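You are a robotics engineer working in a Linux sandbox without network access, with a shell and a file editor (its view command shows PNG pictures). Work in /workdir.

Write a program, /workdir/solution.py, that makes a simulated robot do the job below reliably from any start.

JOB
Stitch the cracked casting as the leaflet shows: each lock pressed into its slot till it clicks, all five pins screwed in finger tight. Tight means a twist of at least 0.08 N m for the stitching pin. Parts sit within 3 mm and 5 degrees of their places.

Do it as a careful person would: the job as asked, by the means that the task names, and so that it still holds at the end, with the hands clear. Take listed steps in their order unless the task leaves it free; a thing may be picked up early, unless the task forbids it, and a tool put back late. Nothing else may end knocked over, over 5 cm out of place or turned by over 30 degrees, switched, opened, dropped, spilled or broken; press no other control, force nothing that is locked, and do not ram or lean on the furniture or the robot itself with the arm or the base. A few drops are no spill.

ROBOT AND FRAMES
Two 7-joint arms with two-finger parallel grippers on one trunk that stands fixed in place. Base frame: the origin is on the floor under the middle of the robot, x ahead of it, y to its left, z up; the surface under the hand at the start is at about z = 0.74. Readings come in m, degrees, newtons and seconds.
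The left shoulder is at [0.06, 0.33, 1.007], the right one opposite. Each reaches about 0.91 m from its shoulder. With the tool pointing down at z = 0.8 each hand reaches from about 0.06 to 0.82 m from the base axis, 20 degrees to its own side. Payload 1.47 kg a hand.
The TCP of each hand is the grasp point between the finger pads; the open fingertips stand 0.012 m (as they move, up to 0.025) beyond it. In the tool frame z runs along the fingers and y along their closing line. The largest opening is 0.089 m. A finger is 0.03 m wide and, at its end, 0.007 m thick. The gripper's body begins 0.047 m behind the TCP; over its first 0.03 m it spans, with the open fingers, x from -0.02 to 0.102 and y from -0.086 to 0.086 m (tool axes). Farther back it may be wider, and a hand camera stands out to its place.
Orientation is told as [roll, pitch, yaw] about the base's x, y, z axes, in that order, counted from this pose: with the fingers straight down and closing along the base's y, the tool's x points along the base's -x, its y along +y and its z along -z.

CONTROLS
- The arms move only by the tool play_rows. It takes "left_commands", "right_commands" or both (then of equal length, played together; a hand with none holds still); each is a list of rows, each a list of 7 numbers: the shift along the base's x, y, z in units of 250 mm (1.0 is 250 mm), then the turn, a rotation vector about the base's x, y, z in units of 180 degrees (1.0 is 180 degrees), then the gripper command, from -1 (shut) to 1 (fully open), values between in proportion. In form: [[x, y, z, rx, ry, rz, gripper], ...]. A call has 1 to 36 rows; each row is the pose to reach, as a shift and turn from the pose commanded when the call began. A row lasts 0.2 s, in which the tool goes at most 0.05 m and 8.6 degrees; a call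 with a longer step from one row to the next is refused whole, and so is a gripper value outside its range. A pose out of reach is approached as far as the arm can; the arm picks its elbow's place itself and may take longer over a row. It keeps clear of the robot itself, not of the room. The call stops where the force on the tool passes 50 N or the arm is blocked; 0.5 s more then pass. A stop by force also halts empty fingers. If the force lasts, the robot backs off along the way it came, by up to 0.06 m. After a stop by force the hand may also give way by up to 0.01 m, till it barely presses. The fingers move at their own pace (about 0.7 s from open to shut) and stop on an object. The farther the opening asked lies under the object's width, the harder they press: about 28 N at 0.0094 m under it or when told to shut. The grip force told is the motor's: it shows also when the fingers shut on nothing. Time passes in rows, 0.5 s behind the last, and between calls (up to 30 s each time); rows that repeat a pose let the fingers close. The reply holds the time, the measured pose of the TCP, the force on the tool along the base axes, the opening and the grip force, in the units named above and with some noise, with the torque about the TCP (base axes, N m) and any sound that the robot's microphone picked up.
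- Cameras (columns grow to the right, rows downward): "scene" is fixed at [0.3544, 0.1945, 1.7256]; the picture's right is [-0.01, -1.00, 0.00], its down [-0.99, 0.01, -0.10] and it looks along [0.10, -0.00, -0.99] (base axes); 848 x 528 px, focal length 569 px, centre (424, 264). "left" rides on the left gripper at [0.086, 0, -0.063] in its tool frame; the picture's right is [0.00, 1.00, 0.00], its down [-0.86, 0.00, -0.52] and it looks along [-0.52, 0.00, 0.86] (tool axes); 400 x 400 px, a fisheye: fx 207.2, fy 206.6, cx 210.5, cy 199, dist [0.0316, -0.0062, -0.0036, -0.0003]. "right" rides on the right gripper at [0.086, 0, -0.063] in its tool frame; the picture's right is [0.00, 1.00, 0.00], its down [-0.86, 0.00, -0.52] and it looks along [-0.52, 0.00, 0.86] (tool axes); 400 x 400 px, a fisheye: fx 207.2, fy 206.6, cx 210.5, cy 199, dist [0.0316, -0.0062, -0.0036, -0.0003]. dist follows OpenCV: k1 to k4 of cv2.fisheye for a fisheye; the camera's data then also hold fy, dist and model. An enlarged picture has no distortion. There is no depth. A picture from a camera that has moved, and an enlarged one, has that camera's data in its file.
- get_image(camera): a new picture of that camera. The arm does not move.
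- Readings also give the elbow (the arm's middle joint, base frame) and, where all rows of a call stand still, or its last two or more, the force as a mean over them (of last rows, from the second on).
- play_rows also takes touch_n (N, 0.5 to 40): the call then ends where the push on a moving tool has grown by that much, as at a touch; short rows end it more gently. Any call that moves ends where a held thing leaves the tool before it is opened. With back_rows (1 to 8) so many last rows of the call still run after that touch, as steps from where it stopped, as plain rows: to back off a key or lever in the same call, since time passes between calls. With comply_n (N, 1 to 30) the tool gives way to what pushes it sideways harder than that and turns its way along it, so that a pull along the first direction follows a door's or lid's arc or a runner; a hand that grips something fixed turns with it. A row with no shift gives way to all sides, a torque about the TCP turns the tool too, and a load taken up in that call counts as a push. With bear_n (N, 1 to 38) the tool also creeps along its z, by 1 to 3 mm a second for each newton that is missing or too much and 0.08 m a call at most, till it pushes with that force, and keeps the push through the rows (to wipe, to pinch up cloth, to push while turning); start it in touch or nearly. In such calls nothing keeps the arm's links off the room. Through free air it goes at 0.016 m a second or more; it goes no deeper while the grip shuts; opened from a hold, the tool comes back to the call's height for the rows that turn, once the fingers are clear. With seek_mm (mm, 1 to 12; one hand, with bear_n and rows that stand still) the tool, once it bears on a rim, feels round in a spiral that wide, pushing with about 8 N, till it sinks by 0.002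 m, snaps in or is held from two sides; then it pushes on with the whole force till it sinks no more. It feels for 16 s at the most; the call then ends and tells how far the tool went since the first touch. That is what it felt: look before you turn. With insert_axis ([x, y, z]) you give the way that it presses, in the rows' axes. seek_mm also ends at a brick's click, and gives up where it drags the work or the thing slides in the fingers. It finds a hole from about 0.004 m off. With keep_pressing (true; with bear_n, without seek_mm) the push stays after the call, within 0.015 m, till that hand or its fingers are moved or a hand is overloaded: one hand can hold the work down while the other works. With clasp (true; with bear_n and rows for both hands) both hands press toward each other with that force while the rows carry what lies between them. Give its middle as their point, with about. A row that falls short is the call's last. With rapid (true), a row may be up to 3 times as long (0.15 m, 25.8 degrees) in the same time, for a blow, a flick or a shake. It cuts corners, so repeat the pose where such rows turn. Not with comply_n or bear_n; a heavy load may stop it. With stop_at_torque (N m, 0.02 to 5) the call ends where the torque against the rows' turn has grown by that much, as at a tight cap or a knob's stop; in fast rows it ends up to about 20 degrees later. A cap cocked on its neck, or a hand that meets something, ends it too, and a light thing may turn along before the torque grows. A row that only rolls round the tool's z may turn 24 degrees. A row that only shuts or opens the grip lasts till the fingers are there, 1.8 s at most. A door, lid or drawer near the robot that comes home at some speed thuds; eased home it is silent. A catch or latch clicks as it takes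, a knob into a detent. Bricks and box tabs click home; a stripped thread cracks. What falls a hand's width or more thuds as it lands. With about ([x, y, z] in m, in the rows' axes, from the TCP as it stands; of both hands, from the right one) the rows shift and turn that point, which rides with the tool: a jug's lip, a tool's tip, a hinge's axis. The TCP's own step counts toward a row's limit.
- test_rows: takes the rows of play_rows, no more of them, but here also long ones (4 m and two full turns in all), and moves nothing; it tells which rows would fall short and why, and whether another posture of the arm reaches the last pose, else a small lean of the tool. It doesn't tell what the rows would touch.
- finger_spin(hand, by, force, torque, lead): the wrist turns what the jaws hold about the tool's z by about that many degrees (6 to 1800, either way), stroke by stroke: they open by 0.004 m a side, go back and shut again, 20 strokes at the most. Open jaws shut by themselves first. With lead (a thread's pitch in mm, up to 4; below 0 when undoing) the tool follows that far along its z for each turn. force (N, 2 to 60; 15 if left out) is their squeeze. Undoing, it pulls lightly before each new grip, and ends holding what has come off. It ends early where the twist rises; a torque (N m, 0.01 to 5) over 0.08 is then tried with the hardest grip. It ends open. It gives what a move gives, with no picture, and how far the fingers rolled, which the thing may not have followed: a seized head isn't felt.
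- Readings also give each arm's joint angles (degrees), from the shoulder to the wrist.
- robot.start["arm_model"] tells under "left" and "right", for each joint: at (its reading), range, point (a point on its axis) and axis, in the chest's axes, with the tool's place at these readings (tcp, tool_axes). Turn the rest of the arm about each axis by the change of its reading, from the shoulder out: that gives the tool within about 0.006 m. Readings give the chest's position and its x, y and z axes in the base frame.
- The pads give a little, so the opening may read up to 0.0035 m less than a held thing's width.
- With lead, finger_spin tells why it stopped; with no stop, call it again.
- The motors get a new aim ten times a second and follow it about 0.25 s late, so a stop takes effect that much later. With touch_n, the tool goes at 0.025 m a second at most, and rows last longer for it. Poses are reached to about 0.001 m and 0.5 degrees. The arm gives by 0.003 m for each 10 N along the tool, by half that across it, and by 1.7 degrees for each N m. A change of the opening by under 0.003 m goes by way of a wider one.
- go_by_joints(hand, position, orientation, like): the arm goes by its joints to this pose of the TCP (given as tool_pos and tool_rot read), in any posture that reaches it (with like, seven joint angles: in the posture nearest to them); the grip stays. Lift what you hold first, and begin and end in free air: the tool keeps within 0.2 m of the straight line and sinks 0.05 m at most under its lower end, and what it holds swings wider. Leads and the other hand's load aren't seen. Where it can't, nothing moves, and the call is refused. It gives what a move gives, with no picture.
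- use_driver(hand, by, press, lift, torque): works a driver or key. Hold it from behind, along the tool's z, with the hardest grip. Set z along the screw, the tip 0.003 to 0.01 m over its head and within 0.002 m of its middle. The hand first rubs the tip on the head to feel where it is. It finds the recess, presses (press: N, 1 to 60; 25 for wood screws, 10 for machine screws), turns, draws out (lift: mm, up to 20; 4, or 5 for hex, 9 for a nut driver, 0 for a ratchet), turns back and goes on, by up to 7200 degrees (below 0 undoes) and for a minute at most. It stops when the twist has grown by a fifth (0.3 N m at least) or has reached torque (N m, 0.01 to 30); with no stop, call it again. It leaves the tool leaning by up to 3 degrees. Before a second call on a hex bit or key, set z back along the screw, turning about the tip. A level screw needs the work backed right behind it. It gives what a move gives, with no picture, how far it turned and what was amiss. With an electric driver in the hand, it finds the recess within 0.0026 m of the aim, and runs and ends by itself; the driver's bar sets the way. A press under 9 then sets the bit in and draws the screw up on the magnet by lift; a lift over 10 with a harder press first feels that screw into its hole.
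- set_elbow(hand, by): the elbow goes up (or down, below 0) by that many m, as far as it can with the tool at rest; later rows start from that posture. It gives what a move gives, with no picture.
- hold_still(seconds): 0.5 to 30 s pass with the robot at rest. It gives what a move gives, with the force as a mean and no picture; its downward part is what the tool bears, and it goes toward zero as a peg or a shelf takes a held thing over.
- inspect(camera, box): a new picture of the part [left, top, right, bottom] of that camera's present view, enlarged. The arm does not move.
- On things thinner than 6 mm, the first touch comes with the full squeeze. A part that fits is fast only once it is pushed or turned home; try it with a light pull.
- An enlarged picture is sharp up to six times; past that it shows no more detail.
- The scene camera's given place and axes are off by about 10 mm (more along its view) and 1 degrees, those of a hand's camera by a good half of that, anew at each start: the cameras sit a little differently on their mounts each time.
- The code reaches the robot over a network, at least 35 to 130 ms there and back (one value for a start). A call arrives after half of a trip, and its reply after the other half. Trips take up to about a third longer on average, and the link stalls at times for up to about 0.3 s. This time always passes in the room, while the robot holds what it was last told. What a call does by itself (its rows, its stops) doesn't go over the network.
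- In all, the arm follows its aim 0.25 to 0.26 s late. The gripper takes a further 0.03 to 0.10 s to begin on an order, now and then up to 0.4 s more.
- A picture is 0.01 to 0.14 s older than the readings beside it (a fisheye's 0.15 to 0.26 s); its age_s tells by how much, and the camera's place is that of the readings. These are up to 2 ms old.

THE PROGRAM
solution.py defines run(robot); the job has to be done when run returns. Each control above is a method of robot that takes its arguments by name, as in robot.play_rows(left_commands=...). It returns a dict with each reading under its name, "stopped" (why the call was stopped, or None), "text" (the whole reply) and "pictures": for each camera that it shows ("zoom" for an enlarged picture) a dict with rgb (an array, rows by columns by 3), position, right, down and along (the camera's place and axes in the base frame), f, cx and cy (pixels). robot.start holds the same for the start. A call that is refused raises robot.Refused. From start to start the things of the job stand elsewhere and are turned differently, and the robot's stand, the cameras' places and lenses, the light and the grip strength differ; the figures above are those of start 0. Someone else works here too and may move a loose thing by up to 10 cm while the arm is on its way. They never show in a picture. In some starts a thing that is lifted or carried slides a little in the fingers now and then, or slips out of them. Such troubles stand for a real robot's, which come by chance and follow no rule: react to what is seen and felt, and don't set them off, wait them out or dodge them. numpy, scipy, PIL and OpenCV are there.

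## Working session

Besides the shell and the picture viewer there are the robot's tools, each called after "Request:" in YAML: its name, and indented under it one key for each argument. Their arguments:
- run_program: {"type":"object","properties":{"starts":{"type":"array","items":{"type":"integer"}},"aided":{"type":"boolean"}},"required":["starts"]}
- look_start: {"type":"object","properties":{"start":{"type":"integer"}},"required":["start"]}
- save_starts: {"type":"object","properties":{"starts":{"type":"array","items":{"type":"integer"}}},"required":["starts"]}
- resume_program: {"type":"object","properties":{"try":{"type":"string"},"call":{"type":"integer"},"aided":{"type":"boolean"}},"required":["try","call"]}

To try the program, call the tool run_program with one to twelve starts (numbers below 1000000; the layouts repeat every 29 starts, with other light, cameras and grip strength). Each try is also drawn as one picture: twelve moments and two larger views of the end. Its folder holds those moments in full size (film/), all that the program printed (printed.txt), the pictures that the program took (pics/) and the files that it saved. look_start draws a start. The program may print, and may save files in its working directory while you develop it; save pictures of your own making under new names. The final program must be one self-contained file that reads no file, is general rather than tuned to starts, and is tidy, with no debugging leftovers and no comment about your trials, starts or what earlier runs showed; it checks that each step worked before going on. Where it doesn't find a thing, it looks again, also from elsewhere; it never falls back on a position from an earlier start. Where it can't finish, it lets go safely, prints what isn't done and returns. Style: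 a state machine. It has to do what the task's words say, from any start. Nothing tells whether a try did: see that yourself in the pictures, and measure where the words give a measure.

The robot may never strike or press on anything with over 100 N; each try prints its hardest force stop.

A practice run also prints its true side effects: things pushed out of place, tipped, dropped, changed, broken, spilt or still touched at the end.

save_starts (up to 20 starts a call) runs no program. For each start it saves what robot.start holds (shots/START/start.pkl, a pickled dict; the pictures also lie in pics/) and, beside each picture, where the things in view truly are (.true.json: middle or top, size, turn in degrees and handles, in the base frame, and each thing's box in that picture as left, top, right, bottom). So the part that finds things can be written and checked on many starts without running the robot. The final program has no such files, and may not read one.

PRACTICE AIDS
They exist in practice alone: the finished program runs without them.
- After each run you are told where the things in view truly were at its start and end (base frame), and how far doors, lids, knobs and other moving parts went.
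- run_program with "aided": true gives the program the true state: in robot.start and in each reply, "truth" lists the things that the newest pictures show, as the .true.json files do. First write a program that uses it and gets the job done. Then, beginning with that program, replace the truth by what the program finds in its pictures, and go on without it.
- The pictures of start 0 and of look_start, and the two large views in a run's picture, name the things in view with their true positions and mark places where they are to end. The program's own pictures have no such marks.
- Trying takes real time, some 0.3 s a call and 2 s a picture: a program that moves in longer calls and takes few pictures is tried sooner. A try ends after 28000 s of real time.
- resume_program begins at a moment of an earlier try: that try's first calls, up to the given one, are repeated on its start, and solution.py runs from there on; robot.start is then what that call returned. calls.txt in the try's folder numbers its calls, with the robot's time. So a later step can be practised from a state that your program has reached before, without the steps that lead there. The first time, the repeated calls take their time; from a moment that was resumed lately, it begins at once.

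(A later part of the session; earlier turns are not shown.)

Request:
run_program:
  starts: [120,121,122,123,124,125,126,127,128,129,132,133]

```text
start 120: the program ran to its end; ended at 868 s after 500 calls; force stops 0; side effects: none; picture: runs/023_start120/film.png
truly, at the start (base frame, m): medium stitching lock middle [0.717, 0.4, 0.748], turned 133.0 degrees; long stitching lock middle [0.619, 0.305, 0.748], turned -97.0 degrees; long stitching lock middle [0.483, 0.423, 0.748], turned -167.0 degrees; medium stitching lock middle [0.584, 0.362, 0.748], turned -80.0 degrees; short stitching lock middle [0.373, 0.128, 0.748], turned 124.0 degrees; short stitching lock middle [0.51, 0.298, 0.748], turned -38.0 degrees; stitching pin middle [0.379, -0.156, 0.759], turned 93.0 degrees; stitching pin middle [0.364, 0.22, 0.759], turned 163.0 degrees; stitching pin middle [0.638, 0.165, 0.759], turned 91.0 degrees; stitching pin middle [0.653, 0.004, 0.759], turned 135.0 degrees; stitching pin middle [0.598, -0.043, 0.759], turned -170.0 degrees; pin rack middle [0.542, -0.115, 0.749], turned -90.0 degrees; brass wire wheel middle [0.377, -0.297, 0.747], turned -56.0 degrees; cracked casting middle [0.532, 0.12, 0.753], turned -90.0 degrees; brass wire wheel middle [0.482, -0.297, 0.747], turned -39.0 degrees; red nylon wheel middle [0.377, -0.391, 0.747], turned -22.0 degrees
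truly, at the end (base frame, m): medium stitching lock middle [0.543, 0.099, 0.765], turned 90.0 degrees; long stitching lock middle [0.528, 0.183, 0.765], turned -90.0 degrees; long stitching lock middle [0.53, 0.141, 0.765], turned 90.0 degrees; medium stitching lock middle [0.521, 0.225, 0.765], turned -90.0 degrees; short stitching lock middle [0.536, 0.015, 0.765], turned 90.0 degrees; short stitching lock middle [0.538, 0.057, 0.765], turned -90.0 degrees; stitching pin middle [0.536, 0.036, 0.771], turned -131.0 degrees; stitching pin middle [0.528, 0.162, 0.771], turned -172.0 degrees; stitching pin middle [0.537, 0.12, 0.771], turned -174.0 degrees; stitching pin middle [0.542, 0.078, 0.771], turned -129.0 degrees; stitching pin middle [0.525, 0.204, 0.771], turned -152.0 degrees; steel wire wheel middle [0.377, -0.485, 0.747], turned -73.0 degrees; red nylon wheel middle [0.377, -0.391, 0.747], turned -22.0 degrees; red nylon wheel middle [0.482, -0.485, 0.747], turned -5.0 degrees; brush head gearbox middle [0.45, -0.635, 0.81], turned -90.0 degrees; steel wire wheel middle [0.482, -0.391, 0.747], turned -90.0 degrees
PICK: the fingers shut to 0 mm, not on the medium lock
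All six locks are pressed in and all five pins are tight.

start 121: the program ran to its end; ended at 939 s after 551 calls; force stops 0; side effects: none; picture: runs/023_start121/film.png
truly, at the start (base frame, m): medium stitching lock middle [0.475, 0.387, 0.748], turned -48.0 degrees; long stitching lock middle [0.71, 0.315, 0.748], turned 152.0 degrees; long stitching lock middle [0.623, 0.272, 0.748], turned -81.0 degrees; medium stitching lock middle [0.569, 0.311, 0.748], turned -105.0 degrees; short stitching lock middle [0.6, 0.374, 0.748], turned -22.0 degrees; short stitching lock middle [0.475, 0.249, 0.748], turned 178.0 degrees; stitching pin middle [0.759, -0.176, 0.759], turned -2.0 degrees; stitching pin middle [0.812, -0.245, 0.759], turned 156.0 degrees; stitching pin middle [0.53, -0.174, 0.759], turned 2.0 degrees; stitching pin middle [0.474, -0.107, 0.759], turned -74.0 degrees; stitching pin middle [0.763, -0.143, 0.759], turned 144.0 degrees; steel wire wheel middle [0.477, -0.535, 0.747], turned -73.0 degrees; cracked casting middle [0.632, 0.07, 0.753], turned -90.0 degrees; red nylon wheel middle [0.477, -0.441, 0.747], turned -22.0 degrees; brush head gearbox middle [0.55, -0.685, 0.81], turned -90.0 degrees; red nylon wheel middle [0.582, -0.535, 0.747], turned -5.0 degrees
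truly, at the end (base frame, m): medium stitching lock middle [0.642, 0.049, 0.765], turned -90.0 degrees; long stitching lock middle [0.629, 0.091, 0.765], turned 90.0 degrees; long stitching lock middle [0.627, 0.133, 0.765], turned -90.0 degrees; medium stitching lock middle [0.62, 0.175, 0.765], turned -90.0 degrees; short stitching lock middle [0.637, 0.007, 0.765], turned -90.0 degrees; short stitching lock middle [0.635, -0.035, 0.765], turned 90.0 degrees; stitching pin middle [0.641, 0.028, 0.771], turned 11.0 degrees; stitching pin middle [0.635, -0.014, 0.771], turned 169.0 degrees; stitching pin middle [0.627, 0.112, 0.771], turned 69.0 degrees; stitching pin middle [0.624, 0.154, 0.771], turned -50.0 degrees; stitching pin middle [0.636, 0.07, 0.771], turned 152.0 degrees; steel wire wheel middle [0.477, -0.535, 0.747], turned -73.0 degrees; red nylon wheel middle [0.477, -0.441, 0.747], turned -22.0 degrees; wooden caddy middle [0.417, 0.675, 0.762], turned -90.0 degrees; brass wire wheel middle [0.477, -0.347, 0.747], turned -56.0 degrees; red nylon wheel middle [0.582, -0.535, 0.747], turned -5.0 degrees
All six locks are pressed in and all five pins are tight.

start 122: the program ran to its end; ended at 917 s after 538 calls; force stops 0; side effects: none; picture: runs/023_start122/film.png
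truly, at the start (base frame, m): medium stitching lock middle [0.668, 0.465, 0.748], turned 54.0 degrees; long stitching lock middle [0.556, 0.355, 0.748], turned 34.0 degrees; long stitching lock middle [0.427, 0.061, 0.748], turned 158.0 degrees; medium stitching lock middle [0.539, 0.438, 0.748], turned 155.0 degrees; short stitching lock middle [0.447, 0.161, 0.748], turned -128.0 degrees; short stitching lock middle [0.672, 0.305, 0.748], turned -178.0 degrees; stitching pin middle [0.542, -0.205, 0.759], turned -76.0 degrees; stitching pin middle [0.609, -0.206, 0.759], turned 45.0 degrees; stitching pin middle [0.771, -0.173, 0.759], turned 156.0 degrees; stitching pin middle [0.704, -0.062, 0.759], turned 79.0 degrees; stitching pin middle [0.393, -0.094, 0.759], turned 92.0 degrees; pin rack middle [0.592, -0.115, 0.749], turned -90.0 degrees; cracked casting middle [0.582, 0.12, 0.753], turned -90.0 degrees; brass wire wheel middle [0.427, -0.297, 0.747], turned -56.0 degrees; brass wire wheel middle [0.532, -0.297, 0.747], turned -39.0 degrees; red nylon wheel middle [0.427, -0.391, 0.747], turned -22.0 degrees
truly, at the end (base frame, m): medium stitching lock middle [0.571, 0.225, 0.765], turned 90.0 degrees; long stitching lock middle [0.58, 0.141, 0.765], turned -90.0 degrees; long stitching lock middle [0.578, 0.183, 0.765], turned -90.0 degrees; medium stitching lock middle [0.593, 0.099, 0.765], turned 90.0 degrees; short stitching lock middle [0.588, 0.057, 0.765], turned -90.0 degrees; short stitching lock middle [0.586, 0.015, 0.765], turned 90.0 degrees; stitching pin middle [0.578, 0.162, 0.771], turned -66.0 degrees; stitching pin middle [0.592, 0.078, 0.771], turned 70.0 degrees; stitching pin middle [0.586, 0.036, 0.771], turned -171.0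 degrees; stitching pin middle [0.587, 0.12, 0.771], turned 92.0 degrees; stitching pin middle [0.575, 0.204, 0.771], turned 132.0 degrees; steel wire wheel middle [0.427, -0.485, 0.747], turned -73.0 degrees; red nylon wheel middle [0.427, -0.391, 0.747], turned -22.0 degrees; brush head gearbox middle [0.5, -0.635, 0.81], turned -90.0 degrees; red nylon wheel middle [0.532, -0.485, 0.747], turned -5.0 degrees; wooden caddy middle [0.367, 0.725, 0.762], turned -90.0 degrees
All six locks are pressed in and all five pins are tight.

start 123: the program ran to its end; ended at 864 s after 509 calls; force stops 0; side effects: none; picture: runs/023_start123/film.png
truly, at the start (base frame, m): medium stitching lock middle [0.58, 0.436, 0.748], turned 53.0 degrees; long stitching lock middle [0.499, 0.424, 0.748], turned 162.0 degrees; long stitching lock middle [0.396, 0.4, 0.748], turned 78.0 degrees; medium stitching lock middle [0.415, 0.263, 0.748], turned 50.0 degrees; short stitching lock middle [0.509, 0.35, 0.748], turned 105.0 degrees; short stitching lock middle [0.44, 0.482, 0.748], turned -104.0 degrees; stitching pin middle [0.424, -0.137, 0.759], turned 176.0 degrees; stitching pin middle [0.414, -0.061, 0.759], turned -38.0 degrees; stitching pin middle [0.714, -0.081, 0.759], turned 111.0 degrees; stitching pin middle [0.514, -0.157, 0.759], turned -74.0 degrees; stitching pin middle [0.662, -0.134, 0.759], turned -161.0 degrees; pin rack middle [0.542, -0.065, 0.749], turned -90.0 degrees; brass wire wheel middle [0.482, -0.247, 0.747], turned -39.0 degrees; brass wire wheel middle [0.377, -0.247, 0.747], turned -56.0 degrees; cracked casting middle [0.532, 0.17, 0.753], turned -90.0 degrees; leaflet middle [0.752, 0.244, 0.873], turned -87.0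 degrees
truly, at the end (base frame, m): medium stitching lock middle [0.543, 0.149, 0.765], turned 90.0 degrees; long stitching lock middle [0.53, 0.191, 0.765], turned 90.0 degrees; long stitching lock middle [0.528, 0.233, 0.765], turned 90.0 degrees; medium stitching lock middle [0.521, 0.275, 0.765], turned 91.0 degrees; short stitching lock middle [0.537, 0.107, 0.765], turned 90.0 degrees; short stitching lock middle [0.535, 0.065, 0.765], turned -90.0 degrees; stitching pin middle [0.525, 0.254, 0.771], turned -110.0 degrees; stitching pin middle [0.528, 0.212, 0.771], turned 72.0 degrees; stitching pin middle [0.541, 0.128, 0.771], turned 130.0 degrees; stitching pin middle [0.537, 0.17, 0.771], turned 6.0 degrees; stitching pin middle [0.535, 0.086, 0.771], turned -148.0 degrees; steel wire wheel middle [0.377, -0.435, 0.747], turned -73.0 degrees; brush head gearbox middle [0.45, -0.585, 0.81], turned -90.0 degrees; red nylon wheel middle [0.482, -0.435, 0.747], turned -5.0 degrees; red nylon wheel middle [0.377, -0.341, 0.747], turned -22.0 degrees; steel wire wheel middle [0.482, -0.341, 0.747], turned -90.0 degrees
PICK: the fingers shut to 0 mm, not on the long lock
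All six locks are pressed in and all five pins are tight.

start 124: the program ran to its end; ended at 865 s after 488 calls; force stops 0; side effects: none; picture: runs/023_start124/film.png
truly, at the start (base frame, m): medium stitching lock middle [0.457, 0.139, 0.748], turned 51.0 degrees; long stitching lock middle [0.416, 0.416, 0.748], turned -15.0 degrees; long stitching lock middle [0.638, 0.495, 0.748], turned 96.0 degrees; medium stitching lock middle [0.463, 0.251, 0.748], turned 47.0 degrees; short stitching lock middle [0.568, 0.335, 0.748], turned -74.0 degrees; short stitching lock middle [0.624, 0.366, 0.748], turned -168.0 degrees; stitching pin middle [0.636, 0.01, 0.759], turned -49.0 degrees; stitching pin middle [0.632, -0.149, 0.759], turned 153.0 degrees; stitching pin middle [0.391, 0.145, 0.759], turned 158.0 degrees; stitching pin middle [0.683, 0.09, 0.759], turned 79.0 degrees; stitching pin middle [0.382, -0.002, 0.759], turned -3.0 degrees; pin rack middle [0.592, -0.065, 0.749], turned -90.0 degrees; cracked casting middle [0.582, 0.17, 0.753], turned -90.0 degrees; brass wire wheel middle [0.532, -0.247, 0.747], turned -39.0 degrees; brass wire wheel middle [0.427, -0.247, 0.747], turned -56.0 degrees; leaflet middle [0.836, 0.17, 0.873], turned -90.0 degrees
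truly, at the end (base frame, m): medium stitching lock middle [0.571, 0.275, 0.765], turned 90.0 degrees; long stitching lock middle [0.58, 0.191, 0.765], turned -90.0 degrees; long stitching lock middle [0.578, 0.233, 0.765], turned 90.0 degrees; medium stitching lock middle [0.593, 0.149, 0.765], turned 90.0 degrees; short stitching lock middle [0.588, 0.107, 0.765], turned -90.0 degrees; short stitching lock middle [0.586, 0.065, 0.765], turned 90.0 degrees; stitching pin middle [0.587, 0.17, 0.771], turned 13.0 degrees; stitching pin middle [0.592, 0.128, 0.771], turned 170.0 degrees; stitching pin middle [0.575, 0.254, 0.771], turned -152.0 degrees; stitching pin middle [0.578, 0.212, 0.771], turned 129.0 degrees; stitching pin middle [0.586, 0.086, 0.771], turned 133.0 degrees; steel wire wheel middle [0.427, -0.435, 0.747], turned -73.0 degrees; brush head gearbox middle [0.5, -0.585, 0.81], turned -90.0 degrees; red nylon wheel middle [0.427, -0.341, 0.747], turned -22.0 degrees; red nylon wheel middle [0.532, -0.435, 0.747], turned -5.0 degrees; spacer collar middle [0.397, -0.72, 0.747], turned -90.0 degrees
All six locks are pressed in and all five pins are tight.

start 125: the program ran to its end; ended at 914 s after 524 calls; force stops 0; side effects: none; picture: runs/023_start125/film.png
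truly, at the start (base frame, m): medium stitching lock middle [0.497, 0.227, 0.748], turned 150.0 degrees; long stitching lock middle [0.789, 0.406, 0.748], turned 173.0 degrees; long stitching lock middle [0.642, 0.402, 0.748], turned 94.0 degrees; medium stitching lock middle [0.859, 0.379, 0.748], turned -97.0 degrees; short stitching lock middle [0.726, 0.371, 0.748], turned 146.0 degrees; short stitching lock middle [0.591, 0.482, 0.748], turned -101.0 degrees; stitching pin middle [0.562, 0.071, 0.759], turned 120.0 degrees; stitching pin middle [0.806, 0.094, 0.759], turned 153.0 degrees; stitching pin middle [0.583, 0.133, 0.759], turned -141.0 degrees; stitching pin middle [0.6, -0.098, 0.76], turned -57.0 degrees; stitching pin middle [0.528, 0.114, 0.759], turned 165.0 degrees; pin rack middle [0.691, -0.119, 0.749], turned -92.0 degrees; cracked casting middle [0.682, 0.12, 0.753], turned -90.0 degrees; brass wire wheel middle [0.527, -0.297, 0.747], turned -56.0 degrees; brass wire wheel middle [0.632, -0.297, 0.747], turned -39.0 degrees; red nylon wheel middle [0.527, -0.391, 0.747], turned -22.0 degrees
truly, at the end (base frame, m): medium stitching lock middle [0.693, 0.099, 0.765], turned 90.0 degrees; long stitching lock middle [0.68, 0.141, 0.765], turned 90.0 degrees; long stitching lock middle [0.678, 0.183, 0.765], turned 90.0 degrees; medium stitching lock middle [0.671, 0.225, 0.765], turned -90.0 degrees; short stitching lock middle [0.686, 0.015, 0.765], turned 90.0 degrees; short stitching lock middle [0.688, 0.057, 0.765], turned -90.0 degrees; stitching pin middle [0.678, 0.162, 0.771], turned -171.0 degrees; stitching pin middle [0.686, 0.036, 0.771], turned 148.0 degrees; stitching pin middle [0.675, 0.204, 0.771], turned -111.0 degrees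; stitching pin middle [0.687, 0.12, 0.771], turned 7.0 degrees; stitching pin middle [0.692, 0.078, 0.771], turned -172.0 degrees; steel wire wheel middle [0.527, -0.485, 0.747], turned -73.0 degrees; red nylon wheel middle [0.527, -0.391, 0.747], turned -22.0 degrees; wooden caddy middle [0.467, 0.725, 0.762], turned -90.0 degrees; brass wire wheel middle [0.527, -0.297, 0.747], turned -56.0 degrees; brush head gearbox middle [0.6, -0.635, 0.81], turned -90.0 degrees
PICK: the fingers shut to 0 mm, not on the long lock
All six locks are pressed in and all five pins are tight.

start 126: the program ran to its end; ended at 920 s after 507 calls; force stops 0; side effects: none; picture: runs/023_start126/film.png
truly, at the start (base frame, m): medium stitching lock middle [0.425, 0.115, 0.748], turned -66.0 degrees; long stitching lock middle [0.456, 0.356, 0.748], turned 179.0 degrees; long stitching lock middle [0.704, 0.444, 0.748], turned -84.0 degrees; medium stitching lock middle [0.734, 0.359, 0.748], turned -147.0 degrees; short stitching lock middle [0.567, 0.335, 0.748], turned -161.0 degrees; short stitching lock middle [0.527, 0.351, 0.748], turned -172.0 degrees; stitching pin middle [0.687, 0.104, 0.759], turned -117.0 degrees; stitching pin middle [0.482, -0.013, 0.759], turned -37.0 degrees; stitching pin middle [0.413, 0.013, 0.759], turned -165.0 degrees; stitching pin middle [0.649, -0.046, 0.759], turned 129.0 degrees; stitching pin middle [0.748, -0.187, 0.759], turned 36.0 degrees; pin rack middle [0.592, -0.115, 0.749], turned -90.0 degrees; cracked casting middle [0.582, 0.12, 0.753], turned -90.0 degrees; brass wire wheel middle [0.427, -0.297, 0.747], turned -56.0 degrees; brass wire wheel middle [0.532, -0.297, 0.747], turned -39.0 degrees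; leaflet middle [0.826, 0.085, 0.873], turned -90.0 degrees
truly, at the end (base frame, m): medium stitching lock middle [0.593, 0.099, 0.765], turned -90.0 degrees; long stitching lock middle [0.58, 0.141, 0.765], turned 90.0 degrees; long stitching lock middle [0.578, 0.183, 0.765], turned -90.0 degrees; medium stitching lock middle [0.571, 0.225, 0.765], turned 90.0 degrees; short stitching lock middle [0.588, 0.057, 0.765], turned -90.0 degrees; short stitching lock middle [0.586, 0.015, 0.765], turned 90.0 degrees; stitching pin middle [0.587, 0.12, 0.771], turned 7.0 degrees; stitching pin middle [0.575, 0.204, 0.771], turned 11.0 degrees; stitching pin middle [0.578, 0.162, 0.771], turned -48.0 degrees; stitching pin middle [0.592, 0.078, 0.771], turned -111.0 degrees; stitching pin middle [0.586, 0.036, 0.771], turned 131.0 degrees; steel wire wheel middle [0.427, -0.485, 0.747], turned -73.0 degrees; red nylon wheel middle [0.427, -0.391, 0.747], turned -22.0 degrees; brush head gearbox middle [0.5, -0.635, 0.81], turned -90.0 degrees; red nylon wheel middle [0.532, -0.485, 0.747], turned -5.0 degrees; wooden caddy middle [0.367, 0.725, 0.762], turned -90.0 degrees
All six locks are pressed in and all five pins are tight.

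start 127: the program ran to its end; ended at 907 s after 509 calls; force stops 0; side effects: none; picture: runs/023_start127/film.png
truly, at the start (base frame, m): medium stitching lock middle [0.736, 0.349, 0.748], turned 26.0 degrees; long stitching lock middle [0.84, 0.475, 0.748], turned 87.0 degrees; long stitching lock middle [0.653, 0.42, 0.748], turned -89.0 degrees; medium stitching lock middle [0.506, 0.296, 0.748], turned -151.0 degrees; short stitching lock middle [0.62, 0.345, 0.748], turned -142.0 degrees; short stitching lock middle [0.471, 0.429, 0.748], turned 6.0 degrees; stitching pin middle [0.654, -0.042, 0.759], turned 73.0 degrees; stitching pin middle [0.482, -0.098, 0.759], turned 15.0 degrees; stitching pin middle [0.45, -0.086, 0.759], turned 172.0 degrees; stitching pin middle [0.749, 0.214, 0.759], turned -50.0 degrees; stitching pin middle [0.508, -0.163, 0.759], turned 64.0 degrees; pin rack middle [0.642, -0.115, 0.749], turned -90.0 degrees; brass wire wheel middle [0.477, -0.297, 0.747], turned -56.0 degrees; cracked casting middle [0.632, 0.12, 0.753], turned -90.0 degrees; brass wire wheel middle [0.582, -0.297, 0.747], turned -39.0 degrees; red nylon wheel middle [0.477, -0.391, 0.747], turned -22.0 degrees
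truly, at the end (base frame, m): medium stitching lock middle [0.643, 0.099, 0.765], turned 90.0 degrees; long stitching lock middle [0.63, 0.141, 0.765], turned 90.0 degrees; long stitching lock middle [0.628, 0.183, 0.765], turned -90.0 degrees; medium stitching lock middle [0.621, 0.225, 0.765], turned -90.0 degrees; short stitching lock middle [0.638, 0.057, 0.765], turned -90.0 degrees; short stitching lock middle [0.636, 0.015, 0.765], turned -90.0 degrees; stitching pin middle [0.628, 0.162, 0.771], turned 131.0 degrees; stitching pin middle [0.625, 0.204, 0.771], turned 73.0 degrees; stitching pin middle [0.637, 0.12, 0.771], turned -110.0 degrees; stitching pin middle [0.636, 0.036, 0.771], turned -51.0 degrees; stitching pin middle [0.642, 0.078, 0.771], turned 129.0 degrees; steel wire wheel middle [0.477, -0.485, 0.747], turned -73.0 degrees; red nylon wheel middle [0.477, -0.391, 0.747], turned -22.0 degrees; wooden caddy middle [0.417, 0.725, 0.762], turned -90.0 degrees; brush head gearbox middle [0.55, -0.635, 0.81], turned -90.0 degrees; brass wire wheel middle [0.477, -0.297, 0.747], turned -56.0 degrees
PICK: the fingers shut to 0 mm, not on the long lock
All six locks are pressed in and all five pins are tight.

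start 128: the program ran to its end; ended at 872 s after 495 calls; force stops 0; side effects: none; picture: runs/023_start128/film.png
truly, at the start (base frame, m): medium stitching lock middle [0.457, 0.294, 0.748], turned -31.0 degrees; long stitching lock middle [0.443, 0.427, 0.748], turned -179.0 degrees; long stitching lock middle [0.359, 0.225, 0.748], turned 163.0 degrees; medium stitching lock middle [0.505, 0.418, 0.748], turned 28.0 degrees; short stitching lock middle [0.694, 0.382, 0.748], turned 70.0 degrees; short stitching lock middle [0.343, 0.311, 0.748], turned 130.0 degrees; stitching pin middle [0.542, -0.042, 0.759], turned -156.0 degrees; stitching pin middle [0.407, -0.048, 0.759], turned -177.0 degrees; stitching pin middle [0.662, -0.196, 0.759], turned 49.0 degrees; stitching pin middle [0.647, 0.122, 0.759], turned -45.0 degrees; stitching pin middle [0.383, -0.113, 0.759], turned 105.0 degrees; cracked casting middle [0.532, 0.12, 0.753], turned -90.0 degrees; pin rack middle [0.542, -0.115, 0.749], turned -90.0 degrees; brass wire wheel middle [0.377, -0.297, 0.747], turned -56.0 degrees; brass wire wheel middle [0.482, -0.297, 0.747], turned -39.0 degrees; leaflet middle [0.786, 0.12, 0.873], turned -90.0 degrees
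truly, at the end (base frame, m): medium stitching lock middle [0.543, 0.099, 0.765], turned -90.0 degrees; long stitching lock middle [0.528, 0.183, 0.765], turned 90.0 degrees; long stitching lock middle [0.53, 0.141, 0.765], turned 90.0 degrees; medium stitching lock middle [0.521, 0.225, 0.765], turned -90.0 degrees; short stitching lock middle [0.538, 0.057, 0.765], turned 91.0 degrees; short stitching lock middle [0.536, 0.015, 0.765], turned 90.0 degrees; stitching pin middle [0.525, 0.204, 0.771], turned -110.0 degrees; stitching pin middle [0.528, 0.162, 0.771], turned -110.0 degrees; stitching pin middle [0.536, 0.036, 0.771], turned 52.0 degrees; stitching pin middle [0.537, 0.12, 0.771], turned 72.0 degrees; stitching pin middle [0.542, 0.078, 0.771], turned -171.0 degrees; steel wire wheel middle [0.377, -0.485, 0.747], turned -73.0 degrees; red nylon wheel middle [0.377, -0.391, 0.747], turned -22.0 degrees; red nylon wheel middle [0.482, -0.485, 0.747], turned -5.0 degrees; brush head gearbox middle [0.45, -0.635, 0.81], turned -90.0 degrees; steel wire wheel middle [0.482, -0.391, 0.747], turned -90.0 degrees
All six locks are pressed in and all five pins are tight.

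start 129: the program ran to its end; ended at 984 s after 546 calls; force stops 0; side effects: none; picture: runs/023_start129/film.png
truly, at the start (base frame, m): medium stitching lock middle [0.379, 0.294, 0.748], turned -80.0 degrees; long stitching lock middle [0.49, 0.343, 0.748], turned -70.0 degrees; long stitching lock middle [0.526, 0.477, 0.748], turned 49.0 degrees; medium stitching lock middle [0.351, 0.146, 0.748], turned -86.0 degrees; short stitching lock middle [0.619, 0.354, 0.748], turned -48.0 degrees; short stitching lock middle [0.637, 0.051, 0.748], turned -173.0 degrees; stitching pin middle [0.398, 0.075, 0.759], turned 104.0 degrees; stitching pin middle [0.376, -0.126, 0.759], turned 9.0 degrees; stitching pin middle [0.409, 0.143, 0.759], turned 146.0 degrees; stitching pin middle [0.412, 0.192, 0.759], turned 94.0 degrees; stitching pin middle [0.349, -0.071, 0.759], turned -164.0 degrees; pin rack middle [0.542, -0.065, 0.749], turned -90.0 degrees; cracked casting middle [0.532, 0.17, 0.753], turned -90.0 degrees; brass wire wheel middle [0.482, -0.247, 0.747], turned -39.0 degrees; brass wire wheel middle [0.377, -0.247, 0.747], turned -56.0 degrees; leaflet middle [0.773, 0.214, 0.873], turned -90.0 degrees
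truly, at the end (base frame, m): medium stitching lock middle [0.52, 0.275, 0.765], turned -90.0 degrees; long stitching lock middle [0.527, 0.233, 0.765], turned -90.0 degrees; long stitching lock middle [0.53, 0.191, 0.765], turned -90.0 degrees; medium stitching lock middle [0.543, 0.149, 0.765], turned -90.0 degrees; short stitching lock middle [0.536, 0.065, 0.765], turned -91.0 degrees; short stitching lock middle [0.538, 0.107, 0.765], turned 90.0 degrees; stitching pin middle [0.537, 0.17, 0.771], turned -170.0 degrees; stitching pin middle [0.536, 0.086, 0.771], turned 54.0 degrees; stitching pin middle [0.528, 0.212, 0.771], turned -171.0 degrees; stitching pin middle [0.524, 0.254, 0.771], turned 134.0 degrees; stitching pin middle [0.542, 0.128, 0.771], turned -108.0 degrees; steel wire wheel middle [0.377, -0.435, 0.747], turned -73.0 degrees; brush head gearbox middle [0.45, -0.585, 0.81], turned -90.0 degrees; red nylon wheel middle [0.377, -0.341, 0.747], turned -22.0 degrees; red nylon wheel middle [0.482, -0.435, 0.747], turned -5.0 degrees; steel wire wheel middle [0.482, -0.341, 0.747], turned -90.0 degrees
All six locks are pressed in and all five pins are tight.

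start 132: the program ran to its end; ended at 678 s after 453 calls; force stops 0; side effects: none; picture: runs/023_start132/film.png
truly, at the start (base frame, m): medium stitching lock middle [0.499, 0.342, 0.748], turned -128.0 degrees; long stitching lock middle [0.684, 0.123, 0.748], turned -10.0 degrees; long stitching lock middle [0.656, 0.337, 0.748], turned 86.0 degrees; medium stitching lock middle [0.641, 0.392, 0.748], turned -78.0 degrees; short stitching lock middle [0.771, 0.502, 0.748], turned 75.0 degrees; short stitching lock middle [0.405, 0.515, 0.748], turned 154.0 degrees; stitching pin middle [0.608, 0.003, 0.759], turned 90.0 degrees; stitching pin middle [0.447, -0.108, 0.759], turned -21.0 degrees; stitching pin middle [0.418, -0.017, 0.759], turned 25.0 degrees; stitching pin middle [0.728, -0.12, 0.759], turned -43.0 degrees; stitching pin middle [0.394, 0.08, 0.759], turned -26.0 degrees; pin rack middle [0.592, -0.065, 0.749], turned -90.0 degrees; brass wire wheel middle [0.427, -0.247, 0.747], turned -56.0 degrees; brass wire wheel middle [0.532, -0.247, 0.747], turned -39.0 degrees; cracked casting middle [0.582, 0.17, 0.753], turned -90.0 degrees; red nylon wheel middle [0.427, -0.341, 0.747], turned -22.0 degrees
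truly, at the end (base frame, m): medium stitching lock middle [0.499, 0.342, 0.748], turned -128.0 degrees; long stitching lock middle [0.58, 0.191, 0.765], turned -90.0 degrees; long stitching lock middle [0.658, 0.395, 0.748], turned 107.0 degrees; medium stitching lock middle [0.638, 0.404, 0.745], turned 89.0 degrees; short stitching lock middle [0.771, 0.502, 0.748], turned 75.0 degrees; short stitching lock middle [0.405, 0.515, 0.748], turned 154.0 degrees; stitching pin middle [0.608, 0.003, 0.759], turned 90.0 degrees; stitching pin middle [0.447, -0.108, 0.759], turned -21.0 degrees; stitching pin middle [0.418, -0.017, 0.759], turned 25.0 degrees; stitching pin middle [0.728, -0.12, 0.759], turned -43.0 degrees; stitching pin middle [0.394, 0.08, 0.759], turned -26.0 degrees; steel wire wheel middle [0.427, -0.435, 0.747], turned -73.0 degrees; brush head gearbox middle [0.5, -0.585, 0.81], turned -90.0 degrees; red nylon wheel middle [0.427, -0.341, 0.747], turned -22.0 degrees; red nylon wheel middle [0.532, -0.435, 0.747], turned -5.0 degrees; spacer collar middle [0.397, -0.72, 0.747], turned -90.0 degrees
PICK: the long lock has slipped out
EXAMINE: the long lock is not where it was
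EXAMINE: the long lock is not where it was
Not done: long lock 1, medium lock 1, medium lock 2, short lock 1, short lock 2, pin 1, pin 2, pin 3, pin 4, pin 5

start 133: the program ran to its end; ended at 952 s after 554 calls; force stops 0; side effects: none; picture: runs/023_start133/film.png
truly, at the start (base frame, m): medium stitching lock middle [0.412, 0.354, 0.748], turned 87.0 degrees; long stitching lock middle [0.746, 0.551, 0.748], turned 90.0 degrees; long stitching lock middle [0.603, 0.549, 0.748], turned -101.0 degrees; medium stitching lock middle [0.584, 0.4, 0.748], turned 13.0 degrees; short stitching lock middle [0.393, 0.5, 0.748], turned 119.0 degrees; short stitching lock middle [0.698, 0.323, 0.748], turned -103.0 degrees; stitching pin middle [0.681, -0.096, 0.759], turned 151.0 degrees; stitching pin middle [0.703, -0.005, 0.759], turned -123.0 degrees; stitching pin middle [0.494, 0.058, 0.759], turned -179.0 degrees; stitching pin middle [0.696, 0.115, 0.759], turned 116.0 degrees; stitching pin middle [0.709, -0.058, 0.759], turned 25.0 degrees; brush head gearbox middle [0.5, -0.535, 0.81], turned -90.0 degrees; steel wire wheel middle [0.427, -0.385, 0.747], turned -73.0 degrees; red nylon wheel middle [0.532, -0.385, 0.747], turned -5.0 degrees; red nylon wheel middle [0.427, -0.291, 0.747], turned -22.0 degrees; spacer collar middle [0.462, -0.67, 0.747], turned -21.0 degrees
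truly, at the end (base frame, m): medium stitching lock middle [0.571, 0.325, 0.765], turned 90.0 degrees; long stitching lock middle [0.58, 0.241, 0.765], turned 90.0 degrees; long stitching lock middle [0.578, 0.283, 0.765], turned -90.0 degrees; medium stitching lock middle [0.593, 0.199, 0.765], turned 89.0 degrees; short stitching lock middle [0.588, 0.157, 0.765], turned 89.0 degrees; short stitching lock middle [0.586, 0.115, 0.765], turned -91.0 degrees; stitching pin middle [0.592, 0.178, 0.771], turned 171.0 degrees; stitching pin middle [0.587, 0.22, 0.771], turned -108.0 degrees; stitching pin middle [0.575, 0.304, 0.771], turned -90.0 degrees; stitching pin middle [0.578, 0.262, 0.771], turned -150.0 degrees; stitching pin middle [0.586, 0.136, 0.771], turned 29.0 degrees; brush head gearbox middle [0.5, -0.535, 0.81], turned -90.0 degrees; steel wire wheel middle [0.427, -0.385, 0.747], turned -73.0 degrees; spacer collar middle [0.397, -0.67, 0.747], turned -90.0 degrees; spacer collar middle [0.462, -0.67, 0.747], turned -21.0 degrees; red nylon wheel middle [0.427, -0.291, 0.747], turned -22.0 degrees
INSERT: the pin stopped 1.0 mm deep
INSERT: the pin stopped -0.5 mm deep
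All six locks are pressed in and all five pins are tight.
```

```bash
cd /workdir; ls runs/023_start132; ls runs/023_start132/pics | wc -l; ls runs/023_start132/pics | grep png | tr '\n' ' ' | cut -c1-3000; echo; cat src/f_bench.py
```

```text
calls.txt
film
film.png
pics
printed.txt
solution.py
302
000_left.png 000_right.png 000_scene.png 009_left.png 015_left.png 020_zoom.png 025_zoom.png 030_zoom.png 036_zoom.png 042_zoom.png 046_zoom.png 052_left.png 053_zoom.png 055_zoom.png 056_zoom.png 057_zoom.png 058_zoom.png 059_zoom.png 065_left.png 066_zoom.png 072_left.png 073_zoom.png 075_zoom.png 076_zoom.png 077_zoom.png 084_zoom.png 094_left.png 095_zoom.png 096_zoom.png 097_zoom.png 104_left.png 105_zoom.png 106_zoom.png 111_left.png 112_zoom.png 113_zoom.png 118_left.png 122_left.png 123_zoom.png 124_zoom.png 129_left.png 130_zoom.png 131_zoom.png 136_left.png 137_zoom.png 139_zoom.png 145_left.png 149_left.png 154_left.png 162_zoom.png 167_zoom.png 172_zoom.png 176_zoom.png 180_zoom.png 185_zoom.png 191_right.png 196_right.png 203_left.png 208_left.png 213_left.png 214_zoom.png 215_zoom.png 216_zoom.png 220_left.png 221_zoom.png 226_zoom.png 227_zoom.png 237_zoom.png 248_zoom.png 253_zoom.png 258_zoom.png 263_left.png 264_zoom.png 269_left.png 270_zoom.png 276_zoom.png 280_zoom.png 286_left.png 287_zoom.png 292_left.png 293_zoom.png 298_left.png 302_left.png 307_left.png 309_zoom.png 314_left.png 315_zoom.png 319_left.png 320_zoom.png 321_zoom.png 322_zoom.png 323_zoom.png 329_left.png 334_left.png 338_left.png 346_right.png 347_zoom.png 348_zoom.png 353_right.png 358_right.png 365_left.png 369_left.png 374_left.png 375_zoom.png 376_zoom.png 377_zoom.png 378_zoom.png 379_zoom.png 380_zoom.png 386_left.png 387_zoom.png 391_left.png 392_zoom.png 396_left.png 397_zoom.png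 403_left.png 407_left.png 408_zoom.png 409_zoom.png 416_right.png 417_zoom.png 418_zoom.png 423_right.png 424_zoom.png 425_zoom.png 430_right.png 436_left.png 440_left.png 441_zoom.png 446_left.png 447_zoom.png 448_zoom.png 449_zoom.png 450_zoom.png 455_left.png 456_zoom.png 460_left.png 461_zoom.png 462_zoom.png 467_left.png 472_left.png 476_left.png 477_zoom.png 478_zoom.png 485_right.png 486_zoom.png 487_zoom.png 493_right.png 494_zoom.png 495_zoom.png 499_right.png 



# ---------------------------------------------------------------------------- the work place

def from_above(views, layer, points):
    """A layer at these points, mainly from the views that look most steeply at them; 0 where none shows them."""
    total, weights = 0.0, 1e-5
    for view in views:
        pixels = view.project(points)
        weight = view.sample(view.layer("clear"), pixels) * unit(view.camera[:3, 3] - points)[..., 2] ** 10
        total, weights = total + weight * view.sample(view.layer(layer), pixels), weights + weight
    return np.float32(total / weights)


def match_block(image, points, half, yaws, allowed):
    """The score and pose of the rectangle that is best set off from its surroundings in an image of points."""
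    best = (0.0, None)
    around = level_grid(np.zeros(3), math.hypot(*half) + 0.02, points[0, 1, 0] - points[0, 0, 0])
    for yaw in yaws:
        beyond = (np.abs(around @ turn([0, 0, yaw]))[..., :2] - half).max(-1)
        inside, band = beyond < 0, (beyond >= 0) & (beyond < 0.016)
        scores = cv2.filter2D(image, -1, inside / inside.sum() - band / band.sum()) * allowed / 2
        if scores.max() > best[0]:
            best = (scores.max(), pose(points.reshape(-1, 3)[scores.argmax()], turn([0, 0, yaw])))
    return best


class Bench:
    """What is known of the work place: its large things, the loose parts, and the parts in their seats."""

    def __init__(self):
        self.casting = self.mat = self.rack = self.leaflet = None
        self.views = []  # the wide views that the map is made of
        self.loose, self.doubted = [], []  # sightings, and places where one was not borne out
        self.told = None  # the pose of a loose lock whose way up is known
        self.filled, self.done = set(), set()  # seats with a part in them, and those where it is home

    def map_out(self, view):
        """Find the mat, the foot of the leaflet and the rack, with the help of one more wide view."""
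        views = self.views = self.views[:7] + [view]
        plane = pose([*self.casting[:2, 3], TABLE], self.casting[:3, :3])
        local = level_grid(np.zeros(3), 0.6, 0.004)
        points = apply(plane, local)
        mat = from_above(views, "mat", points)
        labels, count = ndimage.label(ndimage.binary_opening(mat > 0, iterations=2))
        if not count:
            return
        spots = local[labels == 1 + np.bincount(labels.ravel())[1:].argmax()]
        low, high = spots.min(0), spots.max(0)
        if self.mat is not None:
            known = apply(inverse(plane) @ self.mat.frame, [-self.mat.half, self.mat.half])
            low, high = np.minimum(low, known.min(0)), np.maximum(high, known.max(0))
        self.mat = Box(plane @ pose((low + high) / 2), (high - low) / 2)

        behind = self.mat.spans(points, -0.02) & (points[..., 0] > self.casting[0, 3] + LUGS_HALF[0])
        ahead = -heading(plane[:3, 0])
        score, strip = match_block(-mat, local, (0.016, LEAFLET_HALF_WIDTH), ahead + np.arange(-25, 26), behind)
        if score > 0.3:
            self.leaflet = plane @ strip @ pose([-0.016, 0, 0])

        wood = from_above(views, "wood", points + UP * 2 * RACK_HALF[2]) * self.mat.spans(points)
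        score, rack = match_block(wood, local, RACK_HALF[:2], range(0, 180, 3), self.mat.spans(points))
        if score > 0.6:
            self.rack = Box(shifted(plane @ rack, UP * RACK_HALF[2]), np.array(RACK_HALF))

    def track_casting(self, view, held=()):
        """Follow the casting, which is not fixed, in a close view of it. Tells whether it is there."""
        casting = refit_casting(view, self.casting, self.filled,
                                [*held, *((part.shape, part.frame) for part in self.loose)])
        self.casting = self.casting if casting is None else casting
        return casting is not None

    def platforms(self):
        """The things that a part can lie on, besides the mat."""
        plate = Box(self.casting @ pose([0, 0, -CASTING_HEIGHT / 2]), np.array([*PLATE_HALF, CASTING_HEIGHT / 2]))
        return [plate] + ([] if self.rack is None else [self.rack])

    def leaflet_box(self):
        face = self.leaflet @ pose(np.zeros(3), turn([0, -LEAFLET_SLOPE, 0]))
        half = np.array([LEAFLET_FACE / 2, LEAFLET_HALF_WIDTH + 0.005, 0.07])
        return Box(face @ pose(half * [1, 0, -1]), half)

    def parts(self, without=()):
        """Shape and pose of each known part, but for these sightings and seats."""
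        loose = [(part.shape, part.frame) for part in self.loose if not any(part is other for other in without)]
        return loose + [(seat.shape, seat.frame(self.casting, seat.home_depth if seat in self.done else seat.depth))
                        for seat in self.filled if not any(seat is other for other in without)]

    def obstacles(self, without=()):
        """Boxes round all that stands on the table, what may stand beside the mat, and the wall behind it."""
        if self.casting is None:
            return []
        boxes = self.platforms() + [shape.box(frame) for shape, frame in self.parts(without)]
        boxes += [Box(self.casting @ pose([0, y, LUGS_HALF[2] - CASTING_HEIGHT]), np.array(LUGS_HALF))
                  for y in (-LUGS_Y, LUGS_Y)]
        if self.leaflet is not None:
            boxes.append(self.leaflet_box())
        if self.mat is not None and self.mat.half[1] > 0.33:
            boxes += [Box(self.mat.frame @ pose([0, side * (self.mat.half[1] + 0.24), 0]), np.array([0.6, 0.2, 0.055]))
                      for side in (-1, 1)]
        if self.mat is not None and self.mat.half[0] > 0.28:
            boxes.append(Box(self.mat.frame @ pose([self.mat.half[0] + 0.1, 0, 0]), np.array([0.1, 1.0, 1.0])))
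        return boxes

    def levels(self, point, radius):
        """Heights of the surfaces on which a part near this point may rest."""
        locks = [seat.shape.box(seat.frame(self.casting, seat.depth)) for seat in self.done if seat.shape is not PIN]
        tops = sorted({round(box.top, 3) for box in self.platforms() + locks if box.spans(point, radius)})
        return tops + [TABLE] * (not any(box.spans(point, -radius - 0.01) for box in self.platforms()))

    def evidence(self, view, colour, without=()):
        """A view's likeness to a colour, less what the other known parts explain."""
        known = np.zeros(view.layer(colour).shape, np.uint8)
        for shape, frame in self.parts(without):
            size = 2 * math.ceil(0.002 * view.scale(frame[:3, 3])) + 1
            known |= cv2.dilate(view.cover(shape.pieces, frame), np.ones((size, size), np.uint8))
        return np.where(known, np.minimum(view.layer(colour), 0), view.layer(colour))

    def spots(self, view, colour, thorough):
        """Places where a wide view shows this colour unexplained; on the casting and the mat's edge if thorough."""
        likeness = self.evidence(view, colour)
        if self.leaflet is not None:
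            box = self.leaflet_box()
            skin = taper(*[((-box.half[0], box.half[0]), (-box.half[1], box.half[1]), z)
                           for z in (-box.half[2], box.half[2] + 0.004)], 0.02)
            skin = apply(box.frame, skin)
            likeness = likeness * (1 - view.cover([skin[skin[:, 2] > TABLE - 0.005]], np.eye(4)))
        points = level_grid(np.array([*view.camera[:2, 3], TABLE + 0.015]), 1.15 * (view.camera[2, 3] - TABLE), 0.002)
        found = (view.sample(likeness, view.project(points)) > 0.3) & self.mat.spans(points, 0.01)
        labels, count = ndimage.label(ndimage.binary_closing(ndimage.binary_opening(found), iterations=2))
        blobs = [points[labels == label] for label in range(1, count + 1)]
        around = ring(0.045 if colour == "gold" else 0.02, 0.0)
        places = [blob.mean(0) for blob in blobs if 12 <= len(blob) <= 1500
                  and view.sample(view.layer("clear"), view.project(blob.mean(0) + around)).mean() > 0.85]
        plain = [self.mat.spans(place, -0.02) and not self.platforms()[0].spans(place, 0.008) for place in places]
        return [*compress(places, plain), *compress(places, np.logical_not(plain) & thorough)]

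    def can_rest(self, part, without=()):
        """Whether a part could stay so: one that leans needs something to lean on."""
        skin = apply(part.frame, part.shape.skin)
        if skin[:, 2].min() < TABLE - 0.002:
            return False
        if np.abs(part.frame[2, :3]).max() > 0.97 or (part.shape is PIN and abs(part.frame[2, 2]) < 0.25):
            return True
        return any(box.top > skin[:, 2].min() + 0.003 and box.distances(skin).min() < 0.008
                   for box in self.obstacles(without))

    def knows_way_up(self, part):
        return (part.shape is not PIN and self.told is not None and distance(part.frame, self.told) < 0.015
                and abs(part.frame[:3, 2] @ self.told[:3, 2]) > 0.8)

    def sight(self, colour, views, centre, radius, earlier=()):
        """The part of this colour that the views show round centre, or None. earlier holds its last sighting."""
        evidence = [self.evidence(view, colour, earlier) for view in views]
        shapes = [shape for shape in (PIN, *LOCKS.values()) if shape.colour == colour]
        guesses = guess_poses(shapes, views, evidence, centre, radius, self.levels(centre, radius))
        guesses += [(part.shape, part.frame) for part in earlier]
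        found = locate(guesses, views, evidence, lambda part: part.likeness > 0.3 and self.can_rest(part, earlier))
        return found.topped(self.told[:3, 2]) if found is not None and self.knows_way_up(found) else found

    def note(self, colour, view, spot, thorough):
        """Take note of the part, loose or in a seat, that a close view of a spot shows."""
        for seat in SEATS:
            if (seat not in self.filled and seat.shape.colour == colour
                    and math.hypot(*(seat.frame(self.casting, 0)[:3, 3] - spot)[:2]) < 0.018):
                part = locate_seated(seat, self.casting, view)
                if part.sure and part.support > 0.7:
                    self.filled.add(seat)
                    return
        part = self.sight(colour, [view], spot, 0.022)
        if part is not None and all(np.linalg.norm(part.middle - other.middle) > 0.008 for other in self.loose):
            doubts = sum(np.linalg.norm(part.middle - place) < 0.015 for place in self.doubted)
            wanted = thorough and part.likeness > 0.6 and part.shape in self.missing()
            if part.support > (0.33 if wanted else 0.5) + 0.1 * doubts:
                self.loose.append(part)

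    def stock(self):
        """How many parts of each shape are known to lie about, less those that the empty seats need."""
        stock = Counter(part.shape for part in self.loose)
        stock.subtract(seat.shape for seat in SEATS if seat not in self.filled)
        return stock

    def missing(self):
        return -self.stock()

    def forget(self, part):
        self.loose = [other for other in self.loose if other is not part]

    def forget_unlikely(self, view):
        """Drop the parts in view in whose place the mat is bare, and those of a shape of which there are too many."""
        stock = self.stock()
        for part in self.loose:
            mask = view.cover(part.shape.pieces, part.frame) * view.layer("clear") > 0
            likeness = view.layer(part.shape.colour)[mask]
            if len(likeness) > 60 and (stock[part.shape] > 0 or np.mean(likeness < -0.9) > 0.75):
                self.forget(part)
```

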